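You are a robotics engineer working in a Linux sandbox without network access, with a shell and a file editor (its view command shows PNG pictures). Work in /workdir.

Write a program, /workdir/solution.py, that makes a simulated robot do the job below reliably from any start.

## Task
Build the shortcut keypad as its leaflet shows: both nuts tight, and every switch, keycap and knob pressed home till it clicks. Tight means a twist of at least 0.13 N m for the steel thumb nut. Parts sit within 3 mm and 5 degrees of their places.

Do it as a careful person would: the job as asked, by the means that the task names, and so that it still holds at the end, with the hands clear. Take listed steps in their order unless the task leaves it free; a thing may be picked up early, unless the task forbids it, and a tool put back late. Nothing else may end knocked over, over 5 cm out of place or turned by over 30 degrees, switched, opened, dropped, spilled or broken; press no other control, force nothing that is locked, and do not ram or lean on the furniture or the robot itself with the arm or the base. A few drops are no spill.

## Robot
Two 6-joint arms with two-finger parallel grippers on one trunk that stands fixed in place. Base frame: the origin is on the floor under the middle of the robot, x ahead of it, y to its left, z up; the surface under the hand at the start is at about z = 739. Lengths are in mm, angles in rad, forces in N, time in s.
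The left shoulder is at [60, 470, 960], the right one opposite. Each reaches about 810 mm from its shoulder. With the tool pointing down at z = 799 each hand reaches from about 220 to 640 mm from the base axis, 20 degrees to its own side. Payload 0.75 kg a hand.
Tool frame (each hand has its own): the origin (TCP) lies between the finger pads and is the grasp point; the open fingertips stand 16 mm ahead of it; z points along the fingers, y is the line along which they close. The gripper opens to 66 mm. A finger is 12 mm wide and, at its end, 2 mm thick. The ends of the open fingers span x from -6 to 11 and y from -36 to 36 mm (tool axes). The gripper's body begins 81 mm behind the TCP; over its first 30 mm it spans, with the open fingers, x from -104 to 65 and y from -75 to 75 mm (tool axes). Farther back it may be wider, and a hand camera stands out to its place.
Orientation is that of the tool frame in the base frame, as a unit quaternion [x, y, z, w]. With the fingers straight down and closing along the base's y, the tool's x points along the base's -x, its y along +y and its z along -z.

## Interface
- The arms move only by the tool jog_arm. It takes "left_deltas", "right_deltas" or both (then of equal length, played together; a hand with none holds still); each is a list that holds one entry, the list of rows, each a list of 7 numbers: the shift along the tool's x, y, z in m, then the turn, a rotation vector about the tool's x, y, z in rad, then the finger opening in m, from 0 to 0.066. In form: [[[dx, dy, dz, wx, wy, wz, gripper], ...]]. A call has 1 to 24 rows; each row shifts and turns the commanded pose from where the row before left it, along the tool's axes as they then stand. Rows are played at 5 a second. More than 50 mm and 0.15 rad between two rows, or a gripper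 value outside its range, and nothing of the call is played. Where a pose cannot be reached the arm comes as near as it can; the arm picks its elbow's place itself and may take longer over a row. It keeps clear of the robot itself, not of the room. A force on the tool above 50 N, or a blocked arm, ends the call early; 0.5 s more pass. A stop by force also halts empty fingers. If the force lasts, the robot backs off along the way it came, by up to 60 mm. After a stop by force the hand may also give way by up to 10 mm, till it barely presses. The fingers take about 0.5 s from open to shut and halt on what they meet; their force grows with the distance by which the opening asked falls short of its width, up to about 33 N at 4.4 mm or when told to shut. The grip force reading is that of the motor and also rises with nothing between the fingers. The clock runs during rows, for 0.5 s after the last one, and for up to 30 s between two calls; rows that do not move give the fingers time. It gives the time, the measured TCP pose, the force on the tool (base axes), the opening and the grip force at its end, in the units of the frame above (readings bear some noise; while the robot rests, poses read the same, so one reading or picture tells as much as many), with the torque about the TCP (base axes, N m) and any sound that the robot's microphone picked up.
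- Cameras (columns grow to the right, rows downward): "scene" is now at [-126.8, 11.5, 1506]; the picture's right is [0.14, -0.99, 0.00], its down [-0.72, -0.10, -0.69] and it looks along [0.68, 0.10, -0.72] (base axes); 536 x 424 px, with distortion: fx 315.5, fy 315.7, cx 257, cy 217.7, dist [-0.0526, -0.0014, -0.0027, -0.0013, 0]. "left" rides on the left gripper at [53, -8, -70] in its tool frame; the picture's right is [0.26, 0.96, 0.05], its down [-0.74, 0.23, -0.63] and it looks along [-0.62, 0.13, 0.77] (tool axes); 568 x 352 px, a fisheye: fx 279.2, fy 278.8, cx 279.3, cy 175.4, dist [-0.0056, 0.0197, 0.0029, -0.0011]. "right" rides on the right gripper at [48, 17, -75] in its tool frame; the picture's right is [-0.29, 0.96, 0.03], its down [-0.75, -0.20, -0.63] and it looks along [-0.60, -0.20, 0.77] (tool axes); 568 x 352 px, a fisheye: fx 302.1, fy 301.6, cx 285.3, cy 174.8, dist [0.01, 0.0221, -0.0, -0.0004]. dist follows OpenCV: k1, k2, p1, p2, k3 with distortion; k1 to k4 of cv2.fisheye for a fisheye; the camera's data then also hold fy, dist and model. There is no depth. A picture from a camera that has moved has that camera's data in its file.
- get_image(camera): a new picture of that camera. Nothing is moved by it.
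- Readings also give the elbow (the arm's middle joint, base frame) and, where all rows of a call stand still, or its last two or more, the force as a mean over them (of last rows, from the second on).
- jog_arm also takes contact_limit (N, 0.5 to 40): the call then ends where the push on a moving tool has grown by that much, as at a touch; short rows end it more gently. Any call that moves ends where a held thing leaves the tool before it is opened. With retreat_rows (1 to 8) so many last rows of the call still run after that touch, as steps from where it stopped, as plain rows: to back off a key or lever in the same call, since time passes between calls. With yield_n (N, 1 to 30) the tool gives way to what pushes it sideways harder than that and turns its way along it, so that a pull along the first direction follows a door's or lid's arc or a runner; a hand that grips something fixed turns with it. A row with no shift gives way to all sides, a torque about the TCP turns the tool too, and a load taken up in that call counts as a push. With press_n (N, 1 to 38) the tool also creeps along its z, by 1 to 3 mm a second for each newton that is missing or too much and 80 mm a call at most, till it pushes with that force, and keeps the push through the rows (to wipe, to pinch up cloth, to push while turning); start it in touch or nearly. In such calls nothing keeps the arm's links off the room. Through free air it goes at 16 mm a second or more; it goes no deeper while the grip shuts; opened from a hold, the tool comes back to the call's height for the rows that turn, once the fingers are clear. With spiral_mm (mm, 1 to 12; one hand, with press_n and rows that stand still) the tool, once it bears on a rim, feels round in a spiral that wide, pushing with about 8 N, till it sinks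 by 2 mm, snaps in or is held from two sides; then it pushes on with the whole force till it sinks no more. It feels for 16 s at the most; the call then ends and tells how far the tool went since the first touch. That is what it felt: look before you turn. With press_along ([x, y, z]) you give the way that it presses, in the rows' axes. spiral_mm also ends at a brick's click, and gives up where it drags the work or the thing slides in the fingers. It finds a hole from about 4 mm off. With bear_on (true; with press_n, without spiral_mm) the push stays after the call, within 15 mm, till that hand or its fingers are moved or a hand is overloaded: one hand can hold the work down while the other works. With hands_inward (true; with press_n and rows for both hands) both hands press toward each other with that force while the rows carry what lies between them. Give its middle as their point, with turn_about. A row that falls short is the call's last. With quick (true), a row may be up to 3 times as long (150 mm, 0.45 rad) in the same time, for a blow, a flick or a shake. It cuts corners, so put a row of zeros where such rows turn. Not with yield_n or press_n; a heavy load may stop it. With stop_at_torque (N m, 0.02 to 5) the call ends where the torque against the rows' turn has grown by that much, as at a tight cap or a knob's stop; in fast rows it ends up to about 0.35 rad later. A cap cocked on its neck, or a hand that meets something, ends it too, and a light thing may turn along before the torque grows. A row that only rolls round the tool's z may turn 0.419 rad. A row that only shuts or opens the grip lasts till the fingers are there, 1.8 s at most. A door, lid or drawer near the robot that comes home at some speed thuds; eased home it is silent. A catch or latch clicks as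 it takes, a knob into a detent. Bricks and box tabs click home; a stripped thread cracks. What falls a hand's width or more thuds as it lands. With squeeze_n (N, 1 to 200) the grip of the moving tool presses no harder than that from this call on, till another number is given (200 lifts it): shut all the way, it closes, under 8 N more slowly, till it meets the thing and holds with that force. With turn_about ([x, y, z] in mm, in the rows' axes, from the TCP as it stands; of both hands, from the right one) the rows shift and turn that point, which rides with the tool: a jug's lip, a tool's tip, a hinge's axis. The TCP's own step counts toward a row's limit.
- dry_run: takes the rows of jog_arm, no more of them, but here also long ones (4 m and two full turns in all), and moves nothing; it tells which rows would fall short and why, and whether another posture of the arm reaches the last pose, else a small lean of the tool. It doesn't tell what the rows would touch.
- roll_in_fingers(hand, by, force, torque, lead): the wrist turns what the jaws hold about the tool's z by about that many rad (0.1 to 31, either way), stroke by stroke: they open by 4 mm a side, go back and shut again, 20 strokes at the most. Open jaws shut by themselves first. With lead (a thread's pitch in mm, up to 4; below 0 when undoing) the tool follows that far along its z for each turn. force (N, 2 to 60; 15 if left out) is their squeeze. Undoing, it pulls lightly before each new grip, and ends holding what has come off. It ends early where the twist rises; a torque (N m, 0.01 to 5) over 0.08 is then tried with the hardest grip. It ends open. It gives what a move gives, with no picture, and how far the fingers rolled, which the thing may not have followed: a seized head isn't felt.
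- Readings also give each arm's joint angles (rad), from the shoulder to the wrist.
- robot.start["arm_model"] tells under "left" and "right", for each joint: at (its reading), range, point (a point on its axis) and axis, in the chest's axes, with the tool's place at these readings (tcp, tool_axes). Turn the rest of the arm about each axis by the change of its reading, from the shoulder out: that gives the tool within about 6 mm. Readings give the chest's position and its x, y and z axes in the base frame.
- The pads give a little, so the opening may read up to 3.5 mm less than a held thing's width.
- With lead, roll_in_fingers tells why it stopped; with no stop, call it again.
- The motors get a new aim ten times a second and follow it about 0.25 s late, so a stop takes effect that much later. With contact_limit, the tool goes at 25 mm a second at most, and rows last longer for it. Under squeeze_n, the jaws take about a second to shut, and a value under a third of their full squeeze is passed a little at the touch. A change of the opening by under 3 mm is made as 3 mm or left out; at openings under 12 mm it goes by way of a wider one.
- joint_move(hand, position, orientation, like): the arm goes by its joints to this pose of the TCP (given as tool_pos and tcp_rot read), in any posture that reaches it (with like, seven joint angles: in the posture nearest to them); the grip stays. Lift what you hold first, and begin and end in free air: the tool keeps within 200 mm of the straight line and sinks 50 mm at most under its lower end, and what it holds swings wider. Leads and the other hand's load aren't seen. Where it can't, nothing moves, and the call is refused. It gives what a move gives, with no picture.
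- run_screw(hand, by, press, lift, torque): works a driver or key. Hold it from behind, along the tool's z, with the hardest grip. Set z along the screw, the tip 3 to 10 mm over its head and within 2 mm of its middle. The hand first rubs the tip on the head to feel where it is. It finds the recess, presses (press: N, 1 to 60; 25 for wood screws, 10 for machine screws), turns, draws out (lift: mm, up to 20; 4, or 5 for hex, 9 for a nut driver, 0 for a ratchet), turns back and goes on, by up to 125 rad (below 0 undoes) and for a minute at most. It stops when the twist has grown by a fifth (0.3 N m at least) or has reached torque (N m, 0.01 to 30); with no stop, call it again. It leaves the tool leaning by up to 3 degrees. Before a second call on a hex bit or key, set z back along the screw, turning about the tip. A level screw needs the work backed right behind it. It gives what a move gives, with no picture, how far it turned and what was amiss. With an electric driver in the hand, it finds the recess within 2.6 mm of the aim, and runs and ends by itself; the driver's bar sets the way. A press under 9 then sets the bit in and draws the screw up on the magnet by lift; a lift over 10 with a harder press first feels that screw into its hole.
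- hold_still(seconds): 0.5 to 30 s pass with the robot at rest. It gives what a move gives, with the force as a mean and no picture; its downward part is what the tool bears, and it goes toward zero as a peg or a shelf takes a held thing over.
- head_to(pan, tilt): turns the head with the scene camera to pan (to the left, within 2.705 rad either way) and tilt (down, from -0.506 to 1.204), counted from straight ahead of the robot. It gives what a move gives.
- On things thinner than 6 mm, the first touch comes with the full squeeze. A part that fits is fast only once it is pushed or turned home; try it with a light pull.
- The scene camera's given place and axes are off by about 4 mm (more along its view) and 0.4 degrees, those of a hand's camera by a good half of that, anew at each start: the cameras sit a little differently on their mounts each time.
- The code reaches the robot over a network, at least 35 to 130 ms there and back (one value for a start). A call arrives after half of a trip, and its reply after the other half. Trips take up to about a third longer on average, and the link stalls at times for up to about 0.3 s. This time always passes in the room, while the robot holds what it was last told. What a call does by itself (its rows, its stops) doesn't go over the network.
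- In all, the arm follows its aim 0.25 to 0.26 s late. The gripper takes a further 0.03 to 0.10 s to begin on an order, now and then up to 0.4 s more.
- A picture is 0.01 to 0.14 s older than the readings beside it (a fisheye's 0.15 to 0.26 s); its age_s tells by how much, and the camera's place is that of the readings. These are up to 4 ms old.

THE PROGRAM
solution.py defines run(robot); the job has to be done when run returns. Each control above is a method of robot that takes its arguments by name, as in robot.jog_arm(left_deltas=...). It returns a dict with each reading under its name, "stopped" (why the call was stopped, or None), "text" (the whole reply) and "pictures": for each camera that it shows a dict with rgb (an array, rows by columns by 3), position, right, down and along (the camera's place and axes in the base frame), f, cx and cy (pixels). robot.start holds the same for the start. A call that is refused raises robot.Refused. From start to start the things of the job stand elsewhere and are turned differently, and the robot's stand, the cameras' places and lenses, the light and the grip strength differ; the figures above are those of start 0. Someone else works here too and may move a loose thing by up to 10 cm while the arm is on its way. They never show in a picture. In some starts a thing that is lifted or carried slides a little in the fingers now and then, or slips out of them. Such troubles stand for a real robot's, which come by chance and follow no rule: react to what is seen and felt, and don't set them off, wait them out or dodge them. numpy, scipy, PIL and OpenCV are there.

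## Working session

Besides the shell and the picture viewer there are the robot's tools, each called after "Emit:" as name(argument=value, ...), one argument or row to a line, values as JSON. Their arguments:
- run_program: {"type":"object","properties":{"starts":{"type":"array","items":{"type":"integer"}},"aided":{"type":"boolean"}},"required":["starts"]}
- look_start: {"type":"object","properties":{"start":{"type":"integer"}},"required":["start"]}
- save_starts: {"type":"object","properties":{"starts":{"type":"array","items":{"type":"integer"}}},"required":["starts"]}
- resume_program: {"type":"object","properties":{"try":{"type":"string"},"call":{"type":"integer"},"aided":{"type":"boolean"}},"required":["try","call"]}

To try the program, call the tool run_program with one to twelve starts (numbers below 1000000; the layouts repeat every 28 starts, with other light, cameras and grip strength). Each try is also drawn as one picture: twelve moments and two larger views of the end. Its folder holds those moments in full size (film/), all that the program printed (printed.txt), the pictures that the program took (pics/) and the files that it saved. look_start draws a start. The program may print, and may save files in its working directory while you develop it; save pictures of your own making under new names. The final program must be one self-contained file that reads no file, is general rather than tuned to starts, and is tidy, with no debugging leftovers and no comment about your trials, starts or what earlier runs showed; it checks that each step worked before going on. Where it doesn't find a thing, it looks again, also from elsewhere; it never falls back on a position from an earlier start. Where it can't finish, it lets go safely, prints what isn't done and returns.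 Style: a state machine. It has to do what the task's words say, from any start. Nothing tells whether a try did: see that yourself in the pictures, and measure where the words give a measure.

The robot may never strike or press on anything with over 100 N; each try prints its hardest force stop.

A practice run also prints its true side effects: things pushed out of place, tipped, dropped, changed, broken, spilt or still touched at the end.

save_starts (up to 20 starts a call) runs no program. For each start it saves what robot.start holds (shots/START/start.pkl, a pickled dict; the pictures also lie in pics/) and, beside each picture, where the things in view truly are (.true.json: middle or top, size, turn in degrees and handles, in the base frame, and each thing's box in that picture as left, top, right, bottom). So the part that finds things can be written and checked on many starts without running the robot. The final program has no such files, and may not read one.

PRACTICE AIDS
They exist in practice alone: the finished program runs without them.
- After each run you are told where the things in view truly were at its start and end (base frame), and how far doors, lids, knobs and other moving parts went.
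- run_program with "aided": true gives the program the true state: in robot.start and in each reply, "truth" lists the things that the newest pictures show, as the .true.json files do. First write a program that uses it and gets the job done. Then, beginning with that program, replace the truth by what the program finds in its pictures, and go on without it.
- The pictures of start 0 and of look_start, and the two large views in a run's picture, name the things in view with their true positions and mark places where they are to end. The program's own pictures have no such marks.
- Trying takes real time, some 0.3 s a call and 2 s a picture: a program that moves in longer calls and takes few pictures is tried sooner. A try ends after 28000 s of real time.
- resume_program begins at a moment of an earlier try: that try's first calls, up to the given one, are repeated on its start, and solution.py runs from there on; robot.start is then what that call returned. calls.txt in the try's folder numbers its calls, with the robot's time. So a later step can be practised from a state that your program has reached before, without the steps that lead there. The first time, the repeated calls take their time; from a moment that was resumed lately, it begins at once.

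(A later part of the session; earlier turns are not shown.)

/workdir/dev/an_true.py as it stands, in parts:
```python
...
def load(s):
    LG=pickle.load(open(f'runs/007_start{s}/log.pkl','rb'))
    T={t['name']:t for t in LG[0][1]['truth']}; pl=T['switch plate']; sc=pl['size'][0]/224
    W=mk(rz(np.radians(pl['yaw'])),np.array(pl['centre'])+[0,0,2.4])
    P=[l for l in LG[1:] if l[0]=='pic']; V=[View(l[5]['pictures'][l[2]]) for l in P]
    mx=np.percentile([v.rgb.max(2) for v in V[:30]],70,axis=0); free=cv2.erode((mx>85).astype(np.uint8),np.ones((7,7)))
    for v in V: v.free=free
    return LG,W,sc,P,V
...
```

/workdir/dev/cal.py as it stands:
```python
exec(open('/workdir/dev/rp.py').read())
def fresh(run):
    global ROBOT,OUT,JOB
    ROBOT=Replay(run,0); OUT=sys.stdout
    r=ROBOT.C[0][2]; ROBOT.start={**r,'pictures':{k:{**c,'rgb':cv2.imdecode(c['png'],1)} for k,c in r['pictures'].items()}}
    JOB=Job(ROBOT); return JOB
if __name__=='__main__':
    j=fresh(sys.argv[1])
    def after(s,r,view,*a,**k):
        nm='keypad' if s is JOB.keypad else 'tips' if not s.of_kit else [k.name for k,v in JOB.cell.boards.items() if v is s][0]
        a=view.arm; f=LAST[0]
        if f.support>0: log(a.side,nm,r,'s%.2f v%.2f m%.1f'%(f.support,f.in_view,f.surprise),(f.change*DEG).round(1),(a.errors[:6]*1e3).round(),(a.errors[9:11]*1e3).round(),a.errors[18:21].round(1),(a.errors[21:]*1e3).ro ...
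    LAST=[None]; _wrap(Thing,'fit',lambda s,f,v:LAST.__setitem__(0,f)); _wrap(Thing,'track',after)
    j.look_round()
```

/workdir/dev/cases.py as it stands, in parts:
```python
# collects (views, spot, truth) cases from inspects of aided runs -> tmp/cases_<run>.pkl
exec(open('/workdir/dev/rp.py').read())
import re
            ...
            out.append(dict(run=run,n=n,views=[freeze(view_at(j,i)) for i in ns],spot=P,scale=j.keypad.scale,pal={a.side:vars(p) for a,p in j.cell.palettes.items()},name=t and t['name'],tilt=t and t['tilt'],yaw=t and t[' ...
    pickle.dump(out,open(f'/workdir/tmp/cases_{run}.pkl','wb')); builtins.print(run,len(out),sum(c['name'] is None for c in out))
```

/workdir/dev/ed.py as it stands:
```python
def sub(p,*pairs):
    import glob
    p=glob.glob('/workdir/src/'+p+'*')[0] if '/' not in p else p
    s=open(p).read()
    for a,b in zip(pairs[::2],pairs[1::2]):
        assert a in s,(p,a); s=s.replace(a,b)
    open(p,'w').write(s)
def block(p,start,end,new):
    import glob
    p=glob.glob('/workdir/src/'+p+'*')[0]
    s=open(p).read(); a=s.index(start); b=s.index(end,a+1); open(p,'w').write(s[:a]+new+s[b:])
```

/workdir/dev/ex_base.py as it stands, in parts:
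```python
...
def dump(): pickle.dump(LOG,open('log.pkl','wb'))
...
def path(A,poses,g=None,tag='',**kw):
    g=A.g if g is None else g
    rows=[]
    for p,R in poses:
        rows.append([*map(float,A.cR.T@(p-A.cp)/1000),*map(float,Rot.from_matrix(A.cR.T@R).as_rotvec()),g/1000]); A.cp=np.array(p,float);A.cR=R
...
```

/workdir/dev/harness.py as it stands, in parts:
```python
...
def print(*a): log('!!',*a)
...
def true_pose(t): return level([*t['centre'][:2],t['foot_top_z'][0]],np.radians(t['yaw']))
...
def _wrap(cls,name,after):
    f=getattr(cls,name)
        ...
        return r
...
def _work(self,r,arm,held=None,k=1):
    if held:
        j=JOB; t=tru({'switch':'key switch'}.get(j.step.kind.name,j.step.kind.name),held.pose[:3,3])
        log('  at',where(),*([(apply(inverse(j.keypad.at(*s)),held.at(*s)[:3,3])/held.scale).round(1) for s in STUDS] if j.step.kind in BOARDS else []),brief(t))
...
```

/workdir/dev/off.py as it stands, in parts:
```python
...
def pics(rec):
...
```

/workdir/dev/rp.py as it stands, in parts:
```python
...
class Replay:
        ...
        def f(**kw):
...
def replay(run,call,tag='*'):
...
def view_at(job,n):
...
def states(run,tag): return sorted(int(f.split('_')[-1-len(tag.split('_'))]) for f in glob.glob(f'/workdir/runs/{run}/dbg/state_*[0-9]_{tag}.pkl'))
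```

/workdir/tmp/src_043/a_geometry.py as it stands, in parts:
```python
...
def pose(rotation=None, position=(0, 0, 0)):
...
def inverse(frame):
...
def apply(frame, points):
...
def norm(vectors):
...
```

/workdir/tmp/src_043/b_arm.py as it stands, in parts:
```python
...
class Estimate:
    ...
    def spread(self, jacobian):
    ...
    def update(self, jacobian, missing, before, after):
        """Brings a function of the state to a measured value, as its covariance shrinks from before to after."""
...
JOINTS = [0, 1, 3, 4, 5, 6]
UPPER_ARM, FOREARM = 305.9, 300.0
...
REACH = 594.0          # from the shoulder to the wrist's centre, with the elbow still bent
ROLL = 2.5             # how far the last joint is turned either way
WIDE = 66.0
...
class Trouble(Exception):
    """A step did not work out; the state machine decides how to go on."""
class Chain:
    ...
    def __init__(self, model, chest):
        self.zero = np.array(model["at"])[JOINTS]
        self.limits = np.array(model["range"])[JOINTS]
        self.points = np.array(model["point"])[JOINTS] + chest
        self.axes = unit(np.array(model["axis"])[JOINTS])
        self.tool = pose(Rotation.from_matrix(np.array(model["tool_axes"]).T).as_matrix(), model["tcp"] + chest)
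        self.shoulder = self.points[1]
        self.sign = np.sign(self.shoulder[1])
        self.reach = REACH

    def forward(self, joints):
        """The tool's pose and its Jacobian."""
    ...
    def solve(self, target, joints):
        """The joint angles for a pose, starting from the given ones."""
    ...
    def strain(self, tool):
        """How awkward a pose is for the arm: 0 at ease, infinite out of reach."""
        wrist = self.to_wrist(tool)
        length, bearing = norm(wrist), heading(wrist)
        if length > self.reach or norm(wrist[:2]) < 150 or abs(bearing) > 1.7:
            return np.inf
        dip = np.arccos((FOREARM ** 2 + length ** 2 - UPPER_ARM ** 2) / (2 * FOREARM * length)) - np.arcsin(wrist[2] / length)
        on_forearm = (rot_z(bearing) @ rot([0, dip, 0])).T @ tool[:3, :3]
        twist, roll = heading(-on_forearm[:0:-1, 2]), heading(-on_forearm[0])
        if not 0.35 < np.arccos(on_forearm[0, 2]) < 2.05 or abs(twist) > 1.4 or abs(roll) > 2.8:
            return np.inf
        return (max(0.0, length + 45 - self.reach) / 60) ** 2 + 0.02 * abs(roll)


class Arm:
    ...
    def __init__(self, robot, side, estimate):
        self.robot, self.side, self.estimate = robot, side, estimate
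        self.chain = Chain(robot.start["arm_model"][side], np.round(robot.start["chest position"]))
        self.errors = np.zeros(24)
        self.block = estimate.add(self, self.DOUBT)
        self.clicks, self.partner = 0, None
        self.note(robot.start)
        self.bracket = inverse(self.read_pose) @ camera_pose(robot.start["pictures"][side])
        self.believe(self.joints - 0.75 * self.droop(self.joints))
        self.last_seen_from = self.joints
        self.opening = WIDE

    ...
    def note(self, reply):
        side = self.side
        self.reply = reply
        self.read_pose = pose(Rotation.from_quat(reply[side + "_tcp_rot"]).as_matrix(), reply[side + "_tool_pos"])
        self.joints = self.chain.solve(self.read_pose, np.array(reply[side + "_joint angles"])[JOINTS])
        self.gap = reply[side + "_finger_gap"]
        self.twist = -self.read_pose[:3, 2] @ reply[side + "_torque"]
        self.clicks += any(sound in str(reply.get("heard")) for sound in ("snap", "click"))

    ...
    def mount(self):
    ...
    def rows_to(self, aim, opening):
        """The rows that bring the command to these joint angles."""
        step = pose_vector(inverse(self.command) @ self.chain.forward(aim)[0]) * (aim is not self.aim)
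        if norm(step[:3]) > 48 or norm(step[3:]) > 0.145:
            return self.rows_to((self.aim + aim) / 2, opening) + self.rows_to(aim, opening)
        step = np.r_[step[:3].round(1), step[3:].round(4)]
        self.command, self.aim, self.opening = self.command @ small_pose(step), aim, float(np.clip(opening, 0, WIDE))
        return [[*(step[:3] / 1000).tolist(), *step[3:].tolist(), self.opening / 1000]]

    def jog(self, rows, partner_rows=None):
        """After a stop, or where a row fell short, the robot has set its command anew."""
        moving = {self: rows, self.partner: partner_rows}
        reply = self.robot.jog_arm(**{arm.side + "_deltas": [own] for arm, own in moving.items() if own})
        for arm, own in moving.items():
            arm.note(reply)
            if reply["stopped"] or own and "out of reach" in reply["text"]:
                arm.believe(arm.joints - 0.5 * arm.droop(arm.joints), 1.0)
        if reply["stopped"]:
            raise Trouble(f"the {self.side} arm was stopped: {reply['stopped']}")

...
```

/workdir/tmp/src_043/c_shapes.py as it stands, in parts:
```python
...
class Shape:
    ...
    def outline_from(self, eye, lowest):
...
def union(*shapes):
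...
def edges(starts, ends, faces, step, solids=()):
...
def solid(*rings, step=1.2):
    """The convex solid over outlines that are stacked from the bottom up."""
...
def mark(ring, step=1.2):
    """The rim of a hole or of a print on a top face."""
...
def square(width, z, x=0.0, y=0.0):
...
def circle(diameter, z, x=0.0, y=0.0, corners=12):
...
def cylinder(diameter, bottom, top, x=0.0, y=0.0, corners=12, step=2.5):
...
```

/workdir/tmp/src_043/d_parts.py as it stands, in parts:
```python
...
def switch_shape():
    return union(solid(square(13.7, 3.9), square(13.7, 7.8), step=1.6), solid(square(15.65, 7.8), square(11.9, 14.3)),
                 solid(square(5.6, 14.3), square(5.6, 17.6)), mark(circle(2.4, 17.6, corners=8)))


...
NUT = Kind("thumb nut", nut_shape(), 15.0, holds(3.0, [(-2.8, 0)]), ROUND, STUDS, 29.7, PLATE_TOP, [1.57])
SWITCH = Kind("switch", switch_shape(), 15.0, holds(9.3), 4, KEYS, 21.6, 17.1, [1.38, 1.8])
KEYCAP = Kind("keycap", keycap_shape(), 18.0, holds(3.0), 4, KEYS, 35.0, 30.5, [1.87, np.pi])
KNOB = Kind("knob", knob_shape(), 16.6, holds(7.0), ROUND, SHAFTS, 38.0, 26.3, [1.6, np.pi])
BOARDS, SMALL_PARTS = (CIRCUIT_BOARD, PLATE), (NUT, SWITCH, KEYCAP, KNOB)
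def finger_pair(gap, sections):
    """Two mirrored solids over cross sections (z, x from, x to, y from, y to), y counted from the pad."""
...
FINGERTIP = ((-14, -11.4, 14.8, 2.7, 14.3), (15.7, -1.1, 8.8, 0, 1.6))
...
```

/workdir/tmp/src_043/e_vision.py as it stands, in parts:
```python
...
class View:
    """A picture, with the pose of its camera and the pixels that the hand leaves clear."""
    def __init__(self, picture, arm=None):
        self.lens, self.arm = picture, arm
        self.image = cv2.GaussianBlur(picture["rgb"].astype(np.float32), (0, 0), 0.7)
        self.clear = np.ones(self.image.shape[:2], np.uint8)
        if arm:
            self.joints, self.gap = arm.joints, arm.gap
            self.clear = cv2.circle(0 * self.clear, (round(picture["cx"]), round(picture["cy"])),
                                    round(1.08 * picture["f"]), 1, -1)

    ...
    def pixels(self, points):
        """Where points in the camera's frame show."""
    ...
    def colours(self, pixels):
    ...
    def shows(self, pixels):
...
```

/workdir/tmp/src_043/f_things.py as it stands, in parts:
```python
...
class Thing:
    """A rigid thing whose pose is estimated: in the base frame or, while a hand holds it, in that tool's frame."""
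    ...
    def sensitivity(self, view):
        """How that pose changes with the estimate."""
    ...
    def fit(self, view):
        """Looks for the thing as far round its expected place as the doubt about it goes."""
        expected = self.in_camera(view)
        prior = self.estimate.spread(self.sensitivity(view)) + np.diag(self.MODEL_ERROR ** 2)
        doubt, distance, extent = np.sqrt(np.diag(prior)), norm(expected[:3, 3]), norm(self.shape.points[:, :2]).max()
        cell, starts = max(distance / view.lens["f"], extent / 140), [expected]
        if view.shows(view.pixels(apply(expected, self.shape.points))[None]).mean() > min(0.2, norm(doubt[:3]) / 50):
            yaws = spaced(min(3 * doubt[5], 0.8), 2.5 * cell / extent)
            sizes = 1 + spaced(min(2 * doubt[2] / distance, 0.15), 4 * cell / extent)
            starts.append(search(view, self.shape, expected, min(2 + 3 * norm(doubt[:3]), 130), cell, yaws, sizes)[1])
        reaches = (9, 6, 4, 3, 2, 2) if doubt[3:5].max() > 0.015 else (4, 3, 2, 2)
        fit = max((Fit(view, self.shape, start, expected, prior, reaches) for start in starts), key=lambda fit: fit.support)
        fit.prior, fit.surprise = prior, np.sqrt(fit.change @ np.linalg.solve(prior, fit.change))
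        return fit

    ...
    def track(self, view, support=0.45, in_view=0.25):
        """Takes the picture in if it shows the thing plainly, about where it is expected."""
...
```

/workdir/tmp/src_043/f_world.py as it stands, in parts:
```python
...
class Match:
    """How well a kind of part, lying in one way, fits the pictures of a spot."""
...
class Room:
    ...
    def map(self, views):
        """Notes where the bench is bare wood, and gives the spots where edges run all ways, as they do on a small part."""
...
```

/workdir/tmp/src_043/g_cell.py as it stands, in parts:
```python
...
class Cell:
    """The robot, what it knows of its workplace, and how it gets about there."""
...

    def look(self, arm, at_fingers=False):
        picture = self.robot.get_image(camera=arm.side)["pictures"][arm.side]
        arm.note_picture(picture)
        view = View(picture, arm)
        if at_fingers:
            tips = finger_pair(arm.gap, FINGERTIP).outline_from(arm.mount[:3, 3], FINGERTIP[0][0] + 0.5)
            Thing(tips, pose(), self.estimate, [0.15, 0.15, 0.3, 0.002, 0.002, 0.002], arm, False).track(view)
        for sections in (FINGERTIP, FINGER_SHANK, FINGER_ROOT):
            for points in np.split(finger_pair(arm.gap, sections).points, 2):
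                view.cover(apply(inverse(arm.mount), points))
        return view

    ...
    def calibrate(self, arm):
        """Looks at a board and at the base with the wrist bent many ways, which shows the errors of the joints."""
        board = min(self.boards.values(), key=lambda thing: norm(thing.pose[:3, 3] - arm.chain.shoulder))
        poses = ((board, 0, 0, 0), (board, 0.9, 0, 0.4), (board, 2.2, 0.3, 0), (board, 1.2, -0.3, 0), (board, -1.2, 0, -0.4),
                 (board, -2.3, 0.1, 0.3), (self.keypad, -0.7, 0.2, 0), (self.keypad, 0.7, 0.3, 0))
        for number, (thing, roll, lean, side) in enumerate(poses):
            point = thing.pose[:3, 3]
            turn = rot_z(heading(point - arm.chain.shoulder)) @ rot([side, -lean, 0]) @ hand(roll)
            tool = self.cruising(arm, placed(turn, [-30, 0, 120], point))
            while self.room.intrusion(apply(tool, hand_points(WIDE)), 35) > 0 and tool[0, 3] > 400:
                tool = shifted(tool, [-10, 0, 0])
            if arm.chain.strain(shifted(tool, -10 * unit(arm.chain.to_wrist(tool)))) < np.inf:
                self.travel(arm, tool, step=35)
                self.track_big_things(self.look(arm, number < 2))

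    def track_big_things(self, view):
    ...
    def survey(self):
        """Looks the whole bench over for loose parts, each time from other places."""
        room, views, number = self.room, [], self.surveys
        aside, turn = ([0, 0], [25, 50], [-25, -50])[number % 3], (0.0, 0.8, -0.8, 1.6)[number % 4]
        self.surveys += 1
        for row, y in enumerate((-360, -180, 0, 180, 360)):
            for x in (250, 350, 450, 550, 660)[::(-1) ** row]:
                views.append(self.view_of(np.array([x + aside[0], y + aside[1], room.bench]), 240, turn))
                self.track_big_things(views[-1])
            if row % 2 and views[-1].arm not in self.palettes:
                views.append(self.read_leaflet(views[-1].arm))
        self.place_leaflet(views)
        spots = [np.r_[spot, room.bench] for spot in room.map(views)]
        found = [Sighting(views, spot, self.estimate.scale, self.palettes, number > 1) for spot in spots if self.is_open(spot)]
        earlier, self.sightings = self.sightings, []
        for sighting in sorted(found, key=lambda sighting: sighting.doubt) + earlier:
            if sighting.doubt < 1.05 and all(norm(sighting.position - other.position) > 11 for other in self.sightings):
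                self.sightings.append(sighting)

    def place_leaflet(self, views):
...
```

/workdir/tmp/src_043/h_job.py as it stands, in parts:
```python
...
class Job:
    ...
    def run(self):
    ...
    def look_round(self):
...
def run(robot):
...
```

```bash
cd /workdir
python3 - <<'E'
import sys; sys.path.insert(0,'dev')
from ed import *
sub('b_arm','''        dip = np.arccos((FOREARM ** 2 + length ** 2 - UPPER_ARM ** 2) / (2 * FOREARM * length)) - np.arcsin(wrist[2] / length)
''','''        dip = np.arccos((FOREARM ** 2 + length ** 2 - UPPER_ARM ** 2) / (2 * FOREARM * length)) - np.arcsin(wrist[2] / length)
        elbow = wrist[2] + FOREARM * np.sin(dip) - LOWEST_ELBOW
''','''or abs(twist) > 1.4 or abs(roll) > 2.8:''','''or abs(twist) > 1.4 or abs(roll) > 2.8 or elbow < 0:''',
'''/ 60) ** 2 + 0.02 * abs(roll)''','''/ 60) ** 2 + 0.02 * abs(roll) + max(0.0, 0.4 - elbow / 30)''',
'''ROLL = 2.5 ''','''LOWEST_ELBOW = 53.0    # over the shoulder, near the end of that joint
ROLL = 2.5 ''',
'''self.chain.forward(aim)[0]) * (aim is not self.aim)''','''self.chain.forward(aim.clip(*self.chain.limits))[0]) * (aim is not self.aim)''',
'''self.limits = np.array(model["range"])[JOINTS]''','''self.limits = (np.array(model["range"])[JOINTS] + [0.005, -0.005]).T''',
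'''self.clicks, self.partner = 0, None''','''self.clicked, self.partner = False, None''',
'''        self.clicks += any(''','''        self.force = norm(reply[side + "_contact_force"])
        self.clicked |= any(''',
'''        reply = self.robot.jog_arm(**{arm.side + "_deltas": [own] for arm, own in moving.items() if own})
''','''        try:
            reply = self.robot.jog_arm(**{arm.side + "_deltas": [own] for arm, own in moving.items() if own})
        except self.robot.Refused as refusal:
            reply = {**self.reply, "stopped": str(refusal)}
''')
sub('f_things','''        prior = self.estimate.spread(self.sensitivity(view)) + np.diag(self.MODEL_ERROR ** 2)
        doubt, distance, extent = np.sqrt(np.diag(prior)), norm(expected[:3, 3]), norm(self.shape.points[:, :2]).max()
        cell, starts = max(distance / view.lens["f"], extent / 140), [expected]
''','''        prior, eye = self.estimate.spread(self.sensitivity(view)) + np.diag(self.MODEL_ERROR ** 2), inverse(expected)[:3, 3]
        doubt, distance, extent = np.sqrt(np.diag(prior)), norm(eye), norm(self.shape.points[:, :2]).max()
        prior[:3, :3] += np.outer(eye, eye) * (0.5 * distance / view.lens["f"] / extent) ** 2      # blur alters a thing's size
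        cell, starts = max(distance / view.lens["f"], extent / 140), [expected]
''')
sub('g_cell','''    def look(self, arm, at_fingers=False):''','''    def look(self, arm):''','''        if at_fingers:
            tips = finger_pair(arm.gap, FINGERTIP).outline_from(arm.mount[:3, 3], FINGERTIP[0][0] + 0.5)
            Thing(tips, pose(), self.estimate, [0.15, 0.15, 0.3, 0.002, 0.002, 0.002], arm, False).track(view)
''','',
'''        for number, (thing, roll, lean, side) in enumerate(poses):''','''        views = []
        for thing, roll, lean, side in poses:''',
'''                self.track_big_things(self.look(arm, number < 2))
''','''                views.append(self.look(arm))
                self.track_big_things(views[-1])
        self.find_fingertips(View({**views[-1].lens, "rgb": np.mean([view.lens["rgb"] for view in views], 0)}, arm))

    def find_fingertips(self, view):
        """Sees where the fingertips are, in the mean of a hand's pictures: there nothing else has edges."""
        tips = finger_pair(view.arm.gap, FINGERTIP).outline_from(view.arm.mount[:3, 3], FINGERTIP[0][0] + 0.5)
        if not Thing(tips, pose(), self.estimate, [0.15, 0.15, 0.3, 0.002, 0.002, 0.002], view.arm, False).track(view):
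            raise Trouble("a camera does not show its fingertips")
''','''        self.place_leaflet(views)
''','''        if number == 0:
            self.place_leaflet(views)
''')
sub('e_vision.py','self.joints, self.gap = arm.joints, arm.gap','self.joints = arm.joints')
sub('d_parts','''    return union(solid(square(13.7, 3.9), square(13.7, 7.8), step=1.6), solid(square(15.65, 7.8), square(11.9, 14.3)),
                 solid(square(5.6, 14.3), square(5.6, 17.6)), mark(circle(2.4, 17.6, corners=8)))''',
'''    return union(cylinder(3.2, 0, 3.4, corners=8), solid(square(12.6, 3.4), square(13.7, 4.4), square(13.7, 7.8), step=1.6),
                 solid(square(15.65, 7.8), square(11.9, 14.3)), solid(square(5.6, 14.3), square(5.6, 17.6)),
                 mark(circle(2.4, 17.6, corners=8)))''','KEYS, 21.6, 17.1, [1.38, 1.8])','KEYS, 21.2, 17.1, [0.63, 1.38, 1.8])','35.0, 30.5,','35.0, 31.1,','38.0, 26.3,','38.5, 26.8,')
E
cat > dev/cal2.py <<'E'
exec(open('/workdir/dev/cal.py').read().split("if __name__")[0])
from multiprocessing import Pool
cv2.setNumThreads(1)
S=[]; _wrap(Thing,'accept',lambda s,r,v,f:S.append((s.of_kit,f.support,f.surprise)))
def one(run):
    S.clear(); j=fresh(run); C=ROBOT.C; pics=[n for n in sorted(C) if C[n][0]=='get_image']; end=states(run,'SURVEY')[0]
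    def look(c,arm):
        n=next(n for n in pics if C[n][1]['camera']==arm.side); pics.remove(n); m=max(k for k in C if k<n and C[k][0]=='jog_arm'); arm.note(C[m][2]); ROBOT.n=n-1; return look0(c,arm)
    Cell.look=look; Cell.travel=Cell.park=lambda *a,**k:None; ROBOT.n=pics[0]-2
    j.look_round(); s0=j.keypad.scale; e0=[a.errors[18:21].copy() for a in j.cell.arms]
    for n in [n for n in pics if end<n<states(run,'CHOOSE')[0]]: j.cell.track_big_things(look(j.cell,j.cell.arms[C[n][1]['camera']=='right']))
    t=[t for k in sorted(C) for t in C[k][2].get('truth') or [] if 'keypad base' in t['name']][0]; A=np.array(S)
    return '%s scale err %.3f %.3f pos %s tips %s surprise n%d %.1f %.1f | %s'%(run[2:],s0-max(t['size'])/235.6,j.keypad.scale-max(t['size'])/235.6,(j.keypad.pose[:3,3]-true_pose(t)[:3,3]-[0,0,.9]).round(1),A[A[:,0]==0,1:].ravel().round(1),len(A),A[:,2].mean(),A[:,2].max(),' '.join('%s%s'%(a.errors[18:21].round(1),(a.errors[21:]*1e3).round().astype(int)) for a in j.cell.arms))
look0=Cell.look
for r in Pool(2).map(one,[d.split('/')[-1] for d in sorted(glob.glob('/workdir/runs/'+sys.argv[1]))],1): builtins.print(' '.join(r.split()))
E
OMP_NUM_THREADS=1 python3 dev/cal2.py '04[23]*'
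```

```text
2_start29 scale err 0.001 -0.001 pos [-4.3 -2.1 -2.3] tips [1. 1.7 1. 1.8] surprise n43 1.2 2.6 | [ 1.2 1.9 -5.1][-4 2 2] [ 1.1 -2.5 -2.4][-4 2 3]
2_start31 scale err -0.001 -0.001 pos [ 1. -3.9 1.9] tips [1. 0.7 1. 0.8] surprise n46 1.4 2.5 | [ 3.1 -0.2 -1.8][ 0 1 -2] [-1.6 -2.7 3.2][-3 2 1]
2_start32 scale err 0.001 0.000 pos [2. 2.6 0.8] tips [1. 1.8 1. 1.8] surprise n48 1.1 2.5 | [-0.9 1.2 3.4][-2 0 -4] [ 0.5 -1.6 1.8][ 4 -6 0]
2_start37 scale err -0.001 -0.003 pos [ 3.7 -2.5 0.8] tips [1. 1.5 1. 3.7] surprise n42 1.1 3.7 | [ 0.5 -0.4 1. ][-1 2 2] [-2. -0.1 0.3][0 0 0]
3_start28 scale err 0.002 0.000 pos [ 6.7 -0.9 -0.1] tips [1. 1.5 1. 0.7] surprise n48 1.1 2.2 | [0.1 3.5 3.1][-3 2 -2] [-1.1 -3.8 0.4][-3 0 1]
3_start30 scale err 0.002 -0.001 pos [3.7 5.2 1.7] tips [1. 2.4 1. 2.2] surprise n53 1.1 2.4 | [-1.4 4. -6.7][-5 1 1] [-0.3 1.5 -2. ][-1 3 2]
3_start33 scale err -0.001 -0.001 pos [ 4.6 1.2 -0.2] tips [1. 2. 1. 2.2] surprise n51 1.1 2.7 | [-1.1 2.8 3.1][-2 0 3] [-0.7 -1. -2.2][-1 -3 3]
3_start34 scale err -0.001 -0.002 pos [-7.1 0.3 -0.9] tips [1. 0.8 1. 1.8] surprise n47 1.2 2.8 | [ 1.5 -0.3 2.7][1 0 0] [ 1.6 -0.4 -2. ][-4 0 3]
3_start38 scale err -0.005 -0.004 pos [-1.9 -0.3 0.3] tips [1. 1.8 1. 2.9] surprise n54 1.2 2.9 | [0.2 1.3 0.6][-1 0 -1] [0.6 0. 0.4][-3 -5 4]
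3_start41 scale err -0.000 -0.001 pos [1.3 5.7 1.7] tips [1. 1.8 1. 1.9] surprise n58 1.2 2.8 | [-1.3 -0.4 -0.1][-4 4 0] [ 1.3 -2. -2.8][-1 0 1]
```

```bash
cd /workdir && echo "Arm.clicked=False" >> dev/harness.py && export OMP_NUM_THREADS=1 && (python3 dev/cases.py 043_start28 043_start30 043_start33 & python3 dev/cases.py 043_start34 043_start38 043_start41; wait) && cat > dev/col.py <<'E'
# raw colours of true parts and of the leaflet -> tmp/col.pkl
exec(open('/workdir/dev/rp.py').read())
from multiprocessing import Pool
cv2.setNumThreads(1)
def one(run):
    n1=states(run,'CHOOSE')[0]; n0=states(run,'SURVEY')[0]; j=replay(run,n1,'CHOOSE'); C=ROBOT.C; T={}
    for n in range(0,n1):
        for t in C[n][2].get('truth') or []:
            if 'key switch' in t['name'] or 'keycap' in t['name']: T[t['name']]=t
    order={}
    for n in C:
        for suffix in ('key switch','keycap'):
            l=[t['name'].split()[0] for t in C[n][2].get('truth') or [] if t['name'].endswith(suffix)]
            for i,a in enumerate(l): order.setdefault(a,set()).update(l[:i])
    order=sorted(order,key=lambda a:len(order[a]))
    views=[view_at(j,n) for n in range(n0,n1+1) if C[n][0]=='get_image']; out=[]
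    def rec(name,spot,vs,tilt,how):
        kind=SWITCH if 'switch' in name else KEYCAP; lie=min(kind.lies,key=lambda l:abs(np.degrees(l.tip)-tilt))
        ball=np.vstack([circle(30,0,corners=6),circle(30,18,corners=6)])+spot
        w=lambda v:(v.shows(v.pixels(apply(inverse(v.camera),ball))[None]).mean()+.01)**4*(v.camera[2,3]-spot[2])/norm(v.camera[:3,3]-spot)**2
        vs=sorted(vs,key=w,reverse=True)[:3]; W=[w(v)**2 for v in vs]
        m=max((Match(vs,W,spot,j.keypad.scale,lie,y) for y in lie.yaw_ranges),key=lambda m:m.score)
        painted=kind.shape.points[kind.shape.points[:,2]>=8*(kind is SWITCH)]; inner=apply(lie.pose,0.35*painted.mean(0)+0.65*painted)
        out.append(dict(run=run,name=name,how=how,w=W,sides=[getattr(v.arm,'side',v.arm) for v in vs],cols=[v.colours(v.pixels(apply(f.pose,inner))[None])[0] for v,f in zip(vs,m.fits)]))
    for name,t in T.items(): rec(name,np.r_[t['centre'][:2],j.room.bench],views,t['tilt'],'survey')
    for c in pickle.load(open(f'/workdir/tmp/cases_{run}.pkl','rb')):
        if c['name'] and c['name'] in T: rec(c['name'],c['spot'],[FV(v) for v in c['views']],c['tilt'],'inspect')
    return dict(run=run,order=order,pal={a.side:vars(p) for a,p in j.cell.palettes.items()},parts=out)
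class FV(View):
    def __init__(s,d): View.__init__(s,d['lens']); s.clear=np.unpackbits(d['clear'])[:s.clear.size].reshape(s.clear.shape); s._c=d['camera']; s.arm=d['side']
    camera=property(lambda s:s._c)
R=Pool(2).map(one,[d.split('/')[-1] for d in sorted(glob.glob('/workdir/runs/'+sys.argv[1]))],1)
for r in R: pickle.dump(r,open('/workdir/tmp/col_%s.pkl'%r['run'],'wb')); builtins.print(r['run'],r['order'],len(r['parts']),*[p['paper'].round() for p in r['pal'].values()])
E
python3 dev/col.py '04[23]*'
```

```text
043_start28 15 1
043_start30 4 0
043_start33 36 5
043_start34 35 6
043_start38 36 3
043_start41 40 4
042_start29 ['green', 'orange', 'yellow', 'red', 'pink', 'blue', 'white'] 38 [210. 204. 172.] [206. 188. 156.]
042_start31 ['blue', 'orange', 'yellow', 'green', 'pink', 'red', 'white'] 21 [218. 210. 186.] [248. 237. 206.]
042_start32 ['blue', 'orange', 'yellow', 'green', 'pink', 'red', 'white'] 33 [198. 182. 155.] [228. 216. 174.]
042_start37 ['blue', 'orange', 'yellow', 'green', 'pink', 'red', 'white'] 35 [214. 212. 188.] [233. 209. 189.]
043_start28 ['pink', 'orange', 'yellow', 'red', 'green', 'blue', 'white'] 24 [229. 226. 212.] [217. 188. 161.]
043_start30 ['pink', 'orange', 'yellow', 'red', 'green', 'blue', 'white'] 18 [250. 247. 200.] [236. 218. 168.]
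043_start33 ['green', 'orange', 'yellow', 'red', 'blue', 'pink', 'white'] 38 [228. 219. 198.] [235. 255. 222.]
043_start34 ['pink', 'orange', 'yellow', 'green', 'red', 'blue', 'white'] 36 [242. 217. 189.] [246. 211. 197.]
043_start38 ['pink', 'orange', 'yellow', 'green', 'red', 'blue', 'white'] 35 [243. 241. 200.] [254. 243. 208.]
043_start41 ['green', 'orange', 'yellow', 'red', 'blue', 'pink', 'white'] 40 [214. 203. 161.] [214. 186. 163.]
```

```bash
cd /workdir && cat > dev/col2.py <<'E'
import pickle,glob,numpy as np,cv2
R=[pickle.load(open(f,'rb')) for f in sorted(glob.glob('/workdir/tmp/col_*.pkl'))]
np.set_printoptions(precision=2,suppress=True,linewidth=200)
def untint(t):
    c=t[:2]/np.linalg.norm(t[:2])*t[2]/0.7; v=np.linalg.solve([[1,-.5,-.5],[0,.866,-.866],[1,1,1]],[*c,0]); return v+1-v.max()
D=[]
for r in R:
    K={s:np.array([untint(t) for t in p['keys']]) for s,p in r['pal'].items()}
    for p in r['parts']:
        cs=np.array([np.median(c[np.argsort(c.sum(1))[:len(c)//2]],0) for c in p['cols']]); w=np.array(p['w'])*np.clip(260-cs.max(1),5,35)
        D.append(dict(run=r['run'],name=p['name'],how=p['how'],i=r['order'].index(p['name'].split()[0]),order=r['order'],w=w/w.sum(),c=np.array([(c+1)/r['pal'][s]['paper'] for c,s in zip(cs,p['sides'])]),K=np.array([K[s] for s in p['sides']])))
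if __name__=='__main__':
  for col in R[0]['order']:
    k=np.array([d['K'][0][d['i']] for d in D if d['name'].startswith(col)]); o=[col[:3],k.mean(0),k.std(0)]
    for kind in ('switch','keycap'):
        c=np.array([d['w']@(d['c']/d['c'].max(1,keepdims=True)) for d in D if d['name'].startswith(col) and d['name'].endswith(kind)]); o+=['|',np.median(c,0),c.min(0),c.max(0)]
    print(' '.join(' '.join(map(str,o)).split()))
E
python3 dev/col2.py
```

```text
gre [0.5 1. 0.55] [0.04 0. 0.03] | [0.5 1. 0.58] [0.36 1. 0.48] [0.6 1. 0.69] | [0.5 1. 0.58] [0.44 1. 0.48] [0.6 1. 0.66]
ora [1. 0.53 0.24] [0. 0.03 0.08] | [1. 0.57 0.26] [1. 0.47 0.06] [1. 0.67 0.39] | [1. 0.56 0.29] [1. 0.46 0.15] [1. 0.66 0.39]
yel [1. 0.87 0.23] [0. 0.03 0.08] | [1. 0.89 0.27] [1. 0.8 0.13] [1. 0.97 0.41] | [1. 0.88 0.29] [1. 0.81 0.13] [1. 0.97 0.39]
red [1. 0.32 0.28] [0. 0.03 0.1 ] | [1. 0.34 0.33] [1. 0.22 0.09] [1. 0.49 0.46] | [1. 0.32 0.33] [1. 0.23 0.23] [1. 0.43 0.44]
pin [1. 0.65 0.73] [0. 0.02 0.05] | [1. 0.66 0.78] [1. 0.62 0.63] [1. 0.8 0.91] | [1. 0.69 0.82] [1. 0.63 0.75] [1. 0.74 0.92]
blu [0.37 0.53 1. ] [0.04 0.04 0. ] | [0.38 0.53 1. ] [0.24 0.43 1. ] [0.48 0.61 1. ] | [0.34 0.53 1. ] [0.29 0.49 1. ] [0.41 0.6 1. ]
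whi [1. 0.98 0.95] [0. 0.01 0.02] | [0.97 0.97 1. ] [0.91 0.93 0.95] [1. 1. 1.] | [0.97 0.97 0.99] [0.92 0.94 0.97] [1. 0.99 1. ]
```

```bash
cd /workdir && cat > dev/col3.py <<'E'
exec(open('/workdir/dev/col2.py').read().split('if __name')[0])
n=lambda c:c/c.max(-1,keepdims=True); L=lambda v:np.linalg.norm(v,axis=-1)
def old(c):
    r,g,b=np.moveaxis(n(c),-1,0); ch=np.stack([r-(g+b)/2,.866*(g-b)],-1); s=L(ch)[...,None]; return np.concatenate([ch*s/(s*s+.17**2),.7*s],-1)
def soft(k,a,wb=1):
    def f(c):
        x=(1-n(c))*[1,1,wb]; return a*x/(L(x)[...,None]+k)
    return f
M={'old':old,'rgb':lambda c:2.5*n(c),'rgbw':lambda c:n(c)*[2.5,3.5,1.8],'rgbw2':lambda c:n(c)*[2,3.5,1.3],'soft1':soft(1,4.5),'soft1w':soft(1,5.5,.6),'soft.5w':soft(.5,3.5,.6),'sq':lambda c:n(c)**1.5*[2,3.5,1.8],'soft2w':soft(2,9,.6)}
for k,f in M.items():
    X=[]
    for d in D:
        dist=d['w']@L(f(d['K'])-f(d['c'])[:,None]); o=np.delete(dist,d['i']); X.append((dist[d['i']],o.min(),o.min()-dist[d['i']]))
    X=np.array(X); w=np.argsort(X[:,2])[:3]
    print(k,'right',np.percentile(X[:,0],[50,90,100]),'wrong',np.percentile(X[:,1],[0,10,50]),'margin',np.percentile(X[:,2],[0,1,5,50]),[(D[i]['run'][-2:],D[i]['name'][:9],D[i]['how'][0]) for i in w])
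E
python3 dev/col3.py
```

```text
old right [0.09 0.21 0.54] wrong [0.09 0.28 0.55] margin [-0.2  -0.15  0.1   0.39] [('37', 'red key s', 's'), ('37', 'red key s', 'i'), ('37', 'red key s', 'i')]
rgb right [0.2  0.43 0.72] wrong [0.24 0.55 0.96] margin [-0.2  -0.09  0.17  0.75] [('37', 'red key s', 'i'), ('37', 'red key s', 'i'), ('37', 'red key s', 's')]
rgbw right [0.19 0.41 0.74] wrong [0.25 0.68 1.13] margin [-0.28 -0.12  0.28  0.91] [('37', 'red key s', 'i'), ('37', 'red key s', 's'), ('37', 'red key s', 'i')]
rgbw2 right [0.16 0.36 0.73] wrong [0.23 0.6  0.95] margin [-0.28 -0.15  0.2   0.74] [('37', 'red key s', 'i'), ('37', 'red key s', 's'), ('37', 'red key s', 'i')]
soft1 right [0.17 0.36 0.77] wrong [0.16 0.45 1.02] margin [-0.22 -0.09  0.18  0.78] [('37', 'red key s', 'i'), ('37', 'red key s', 'i'), ('37', 'red key s', 's')]
soft1w right [0.18 0.38 0.72] wrong [0.18 0.55 1.15] margin [-0.24  0.03  0.25  0.91] [('37', 'red key s', 'i'), ('37', 'red key s', 's'), ('37', 'red key s', 'i')]
soft.5w right [0.15 0.36 0.62] wrong [0.14 0.45 1.  ] margin [-0.21 -0.06  0.22  0.82] [('37', 'red key s', 'i'), ('37', 'red key s', 's'), ('37', 'red key s', 'i')]
sq right [0.2  0.41 0.95] wrong [0.26 0.68 1.35] margin [-0.26 -0.08  0.31  1.06] [('37', 'red key s', 'i'), ('37', 'red key s', 's'), ('37', 'red key s', 'i')]
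soft2w right [0.2  0.41 0.74] wrong [0.21 0.6  1.19] margin [-0.25  0.04  0.29  0.95] [('37', 'red key s', 'i'), ('37', 'red key s', 's'), ('37', 'red key s', 'i')]
```

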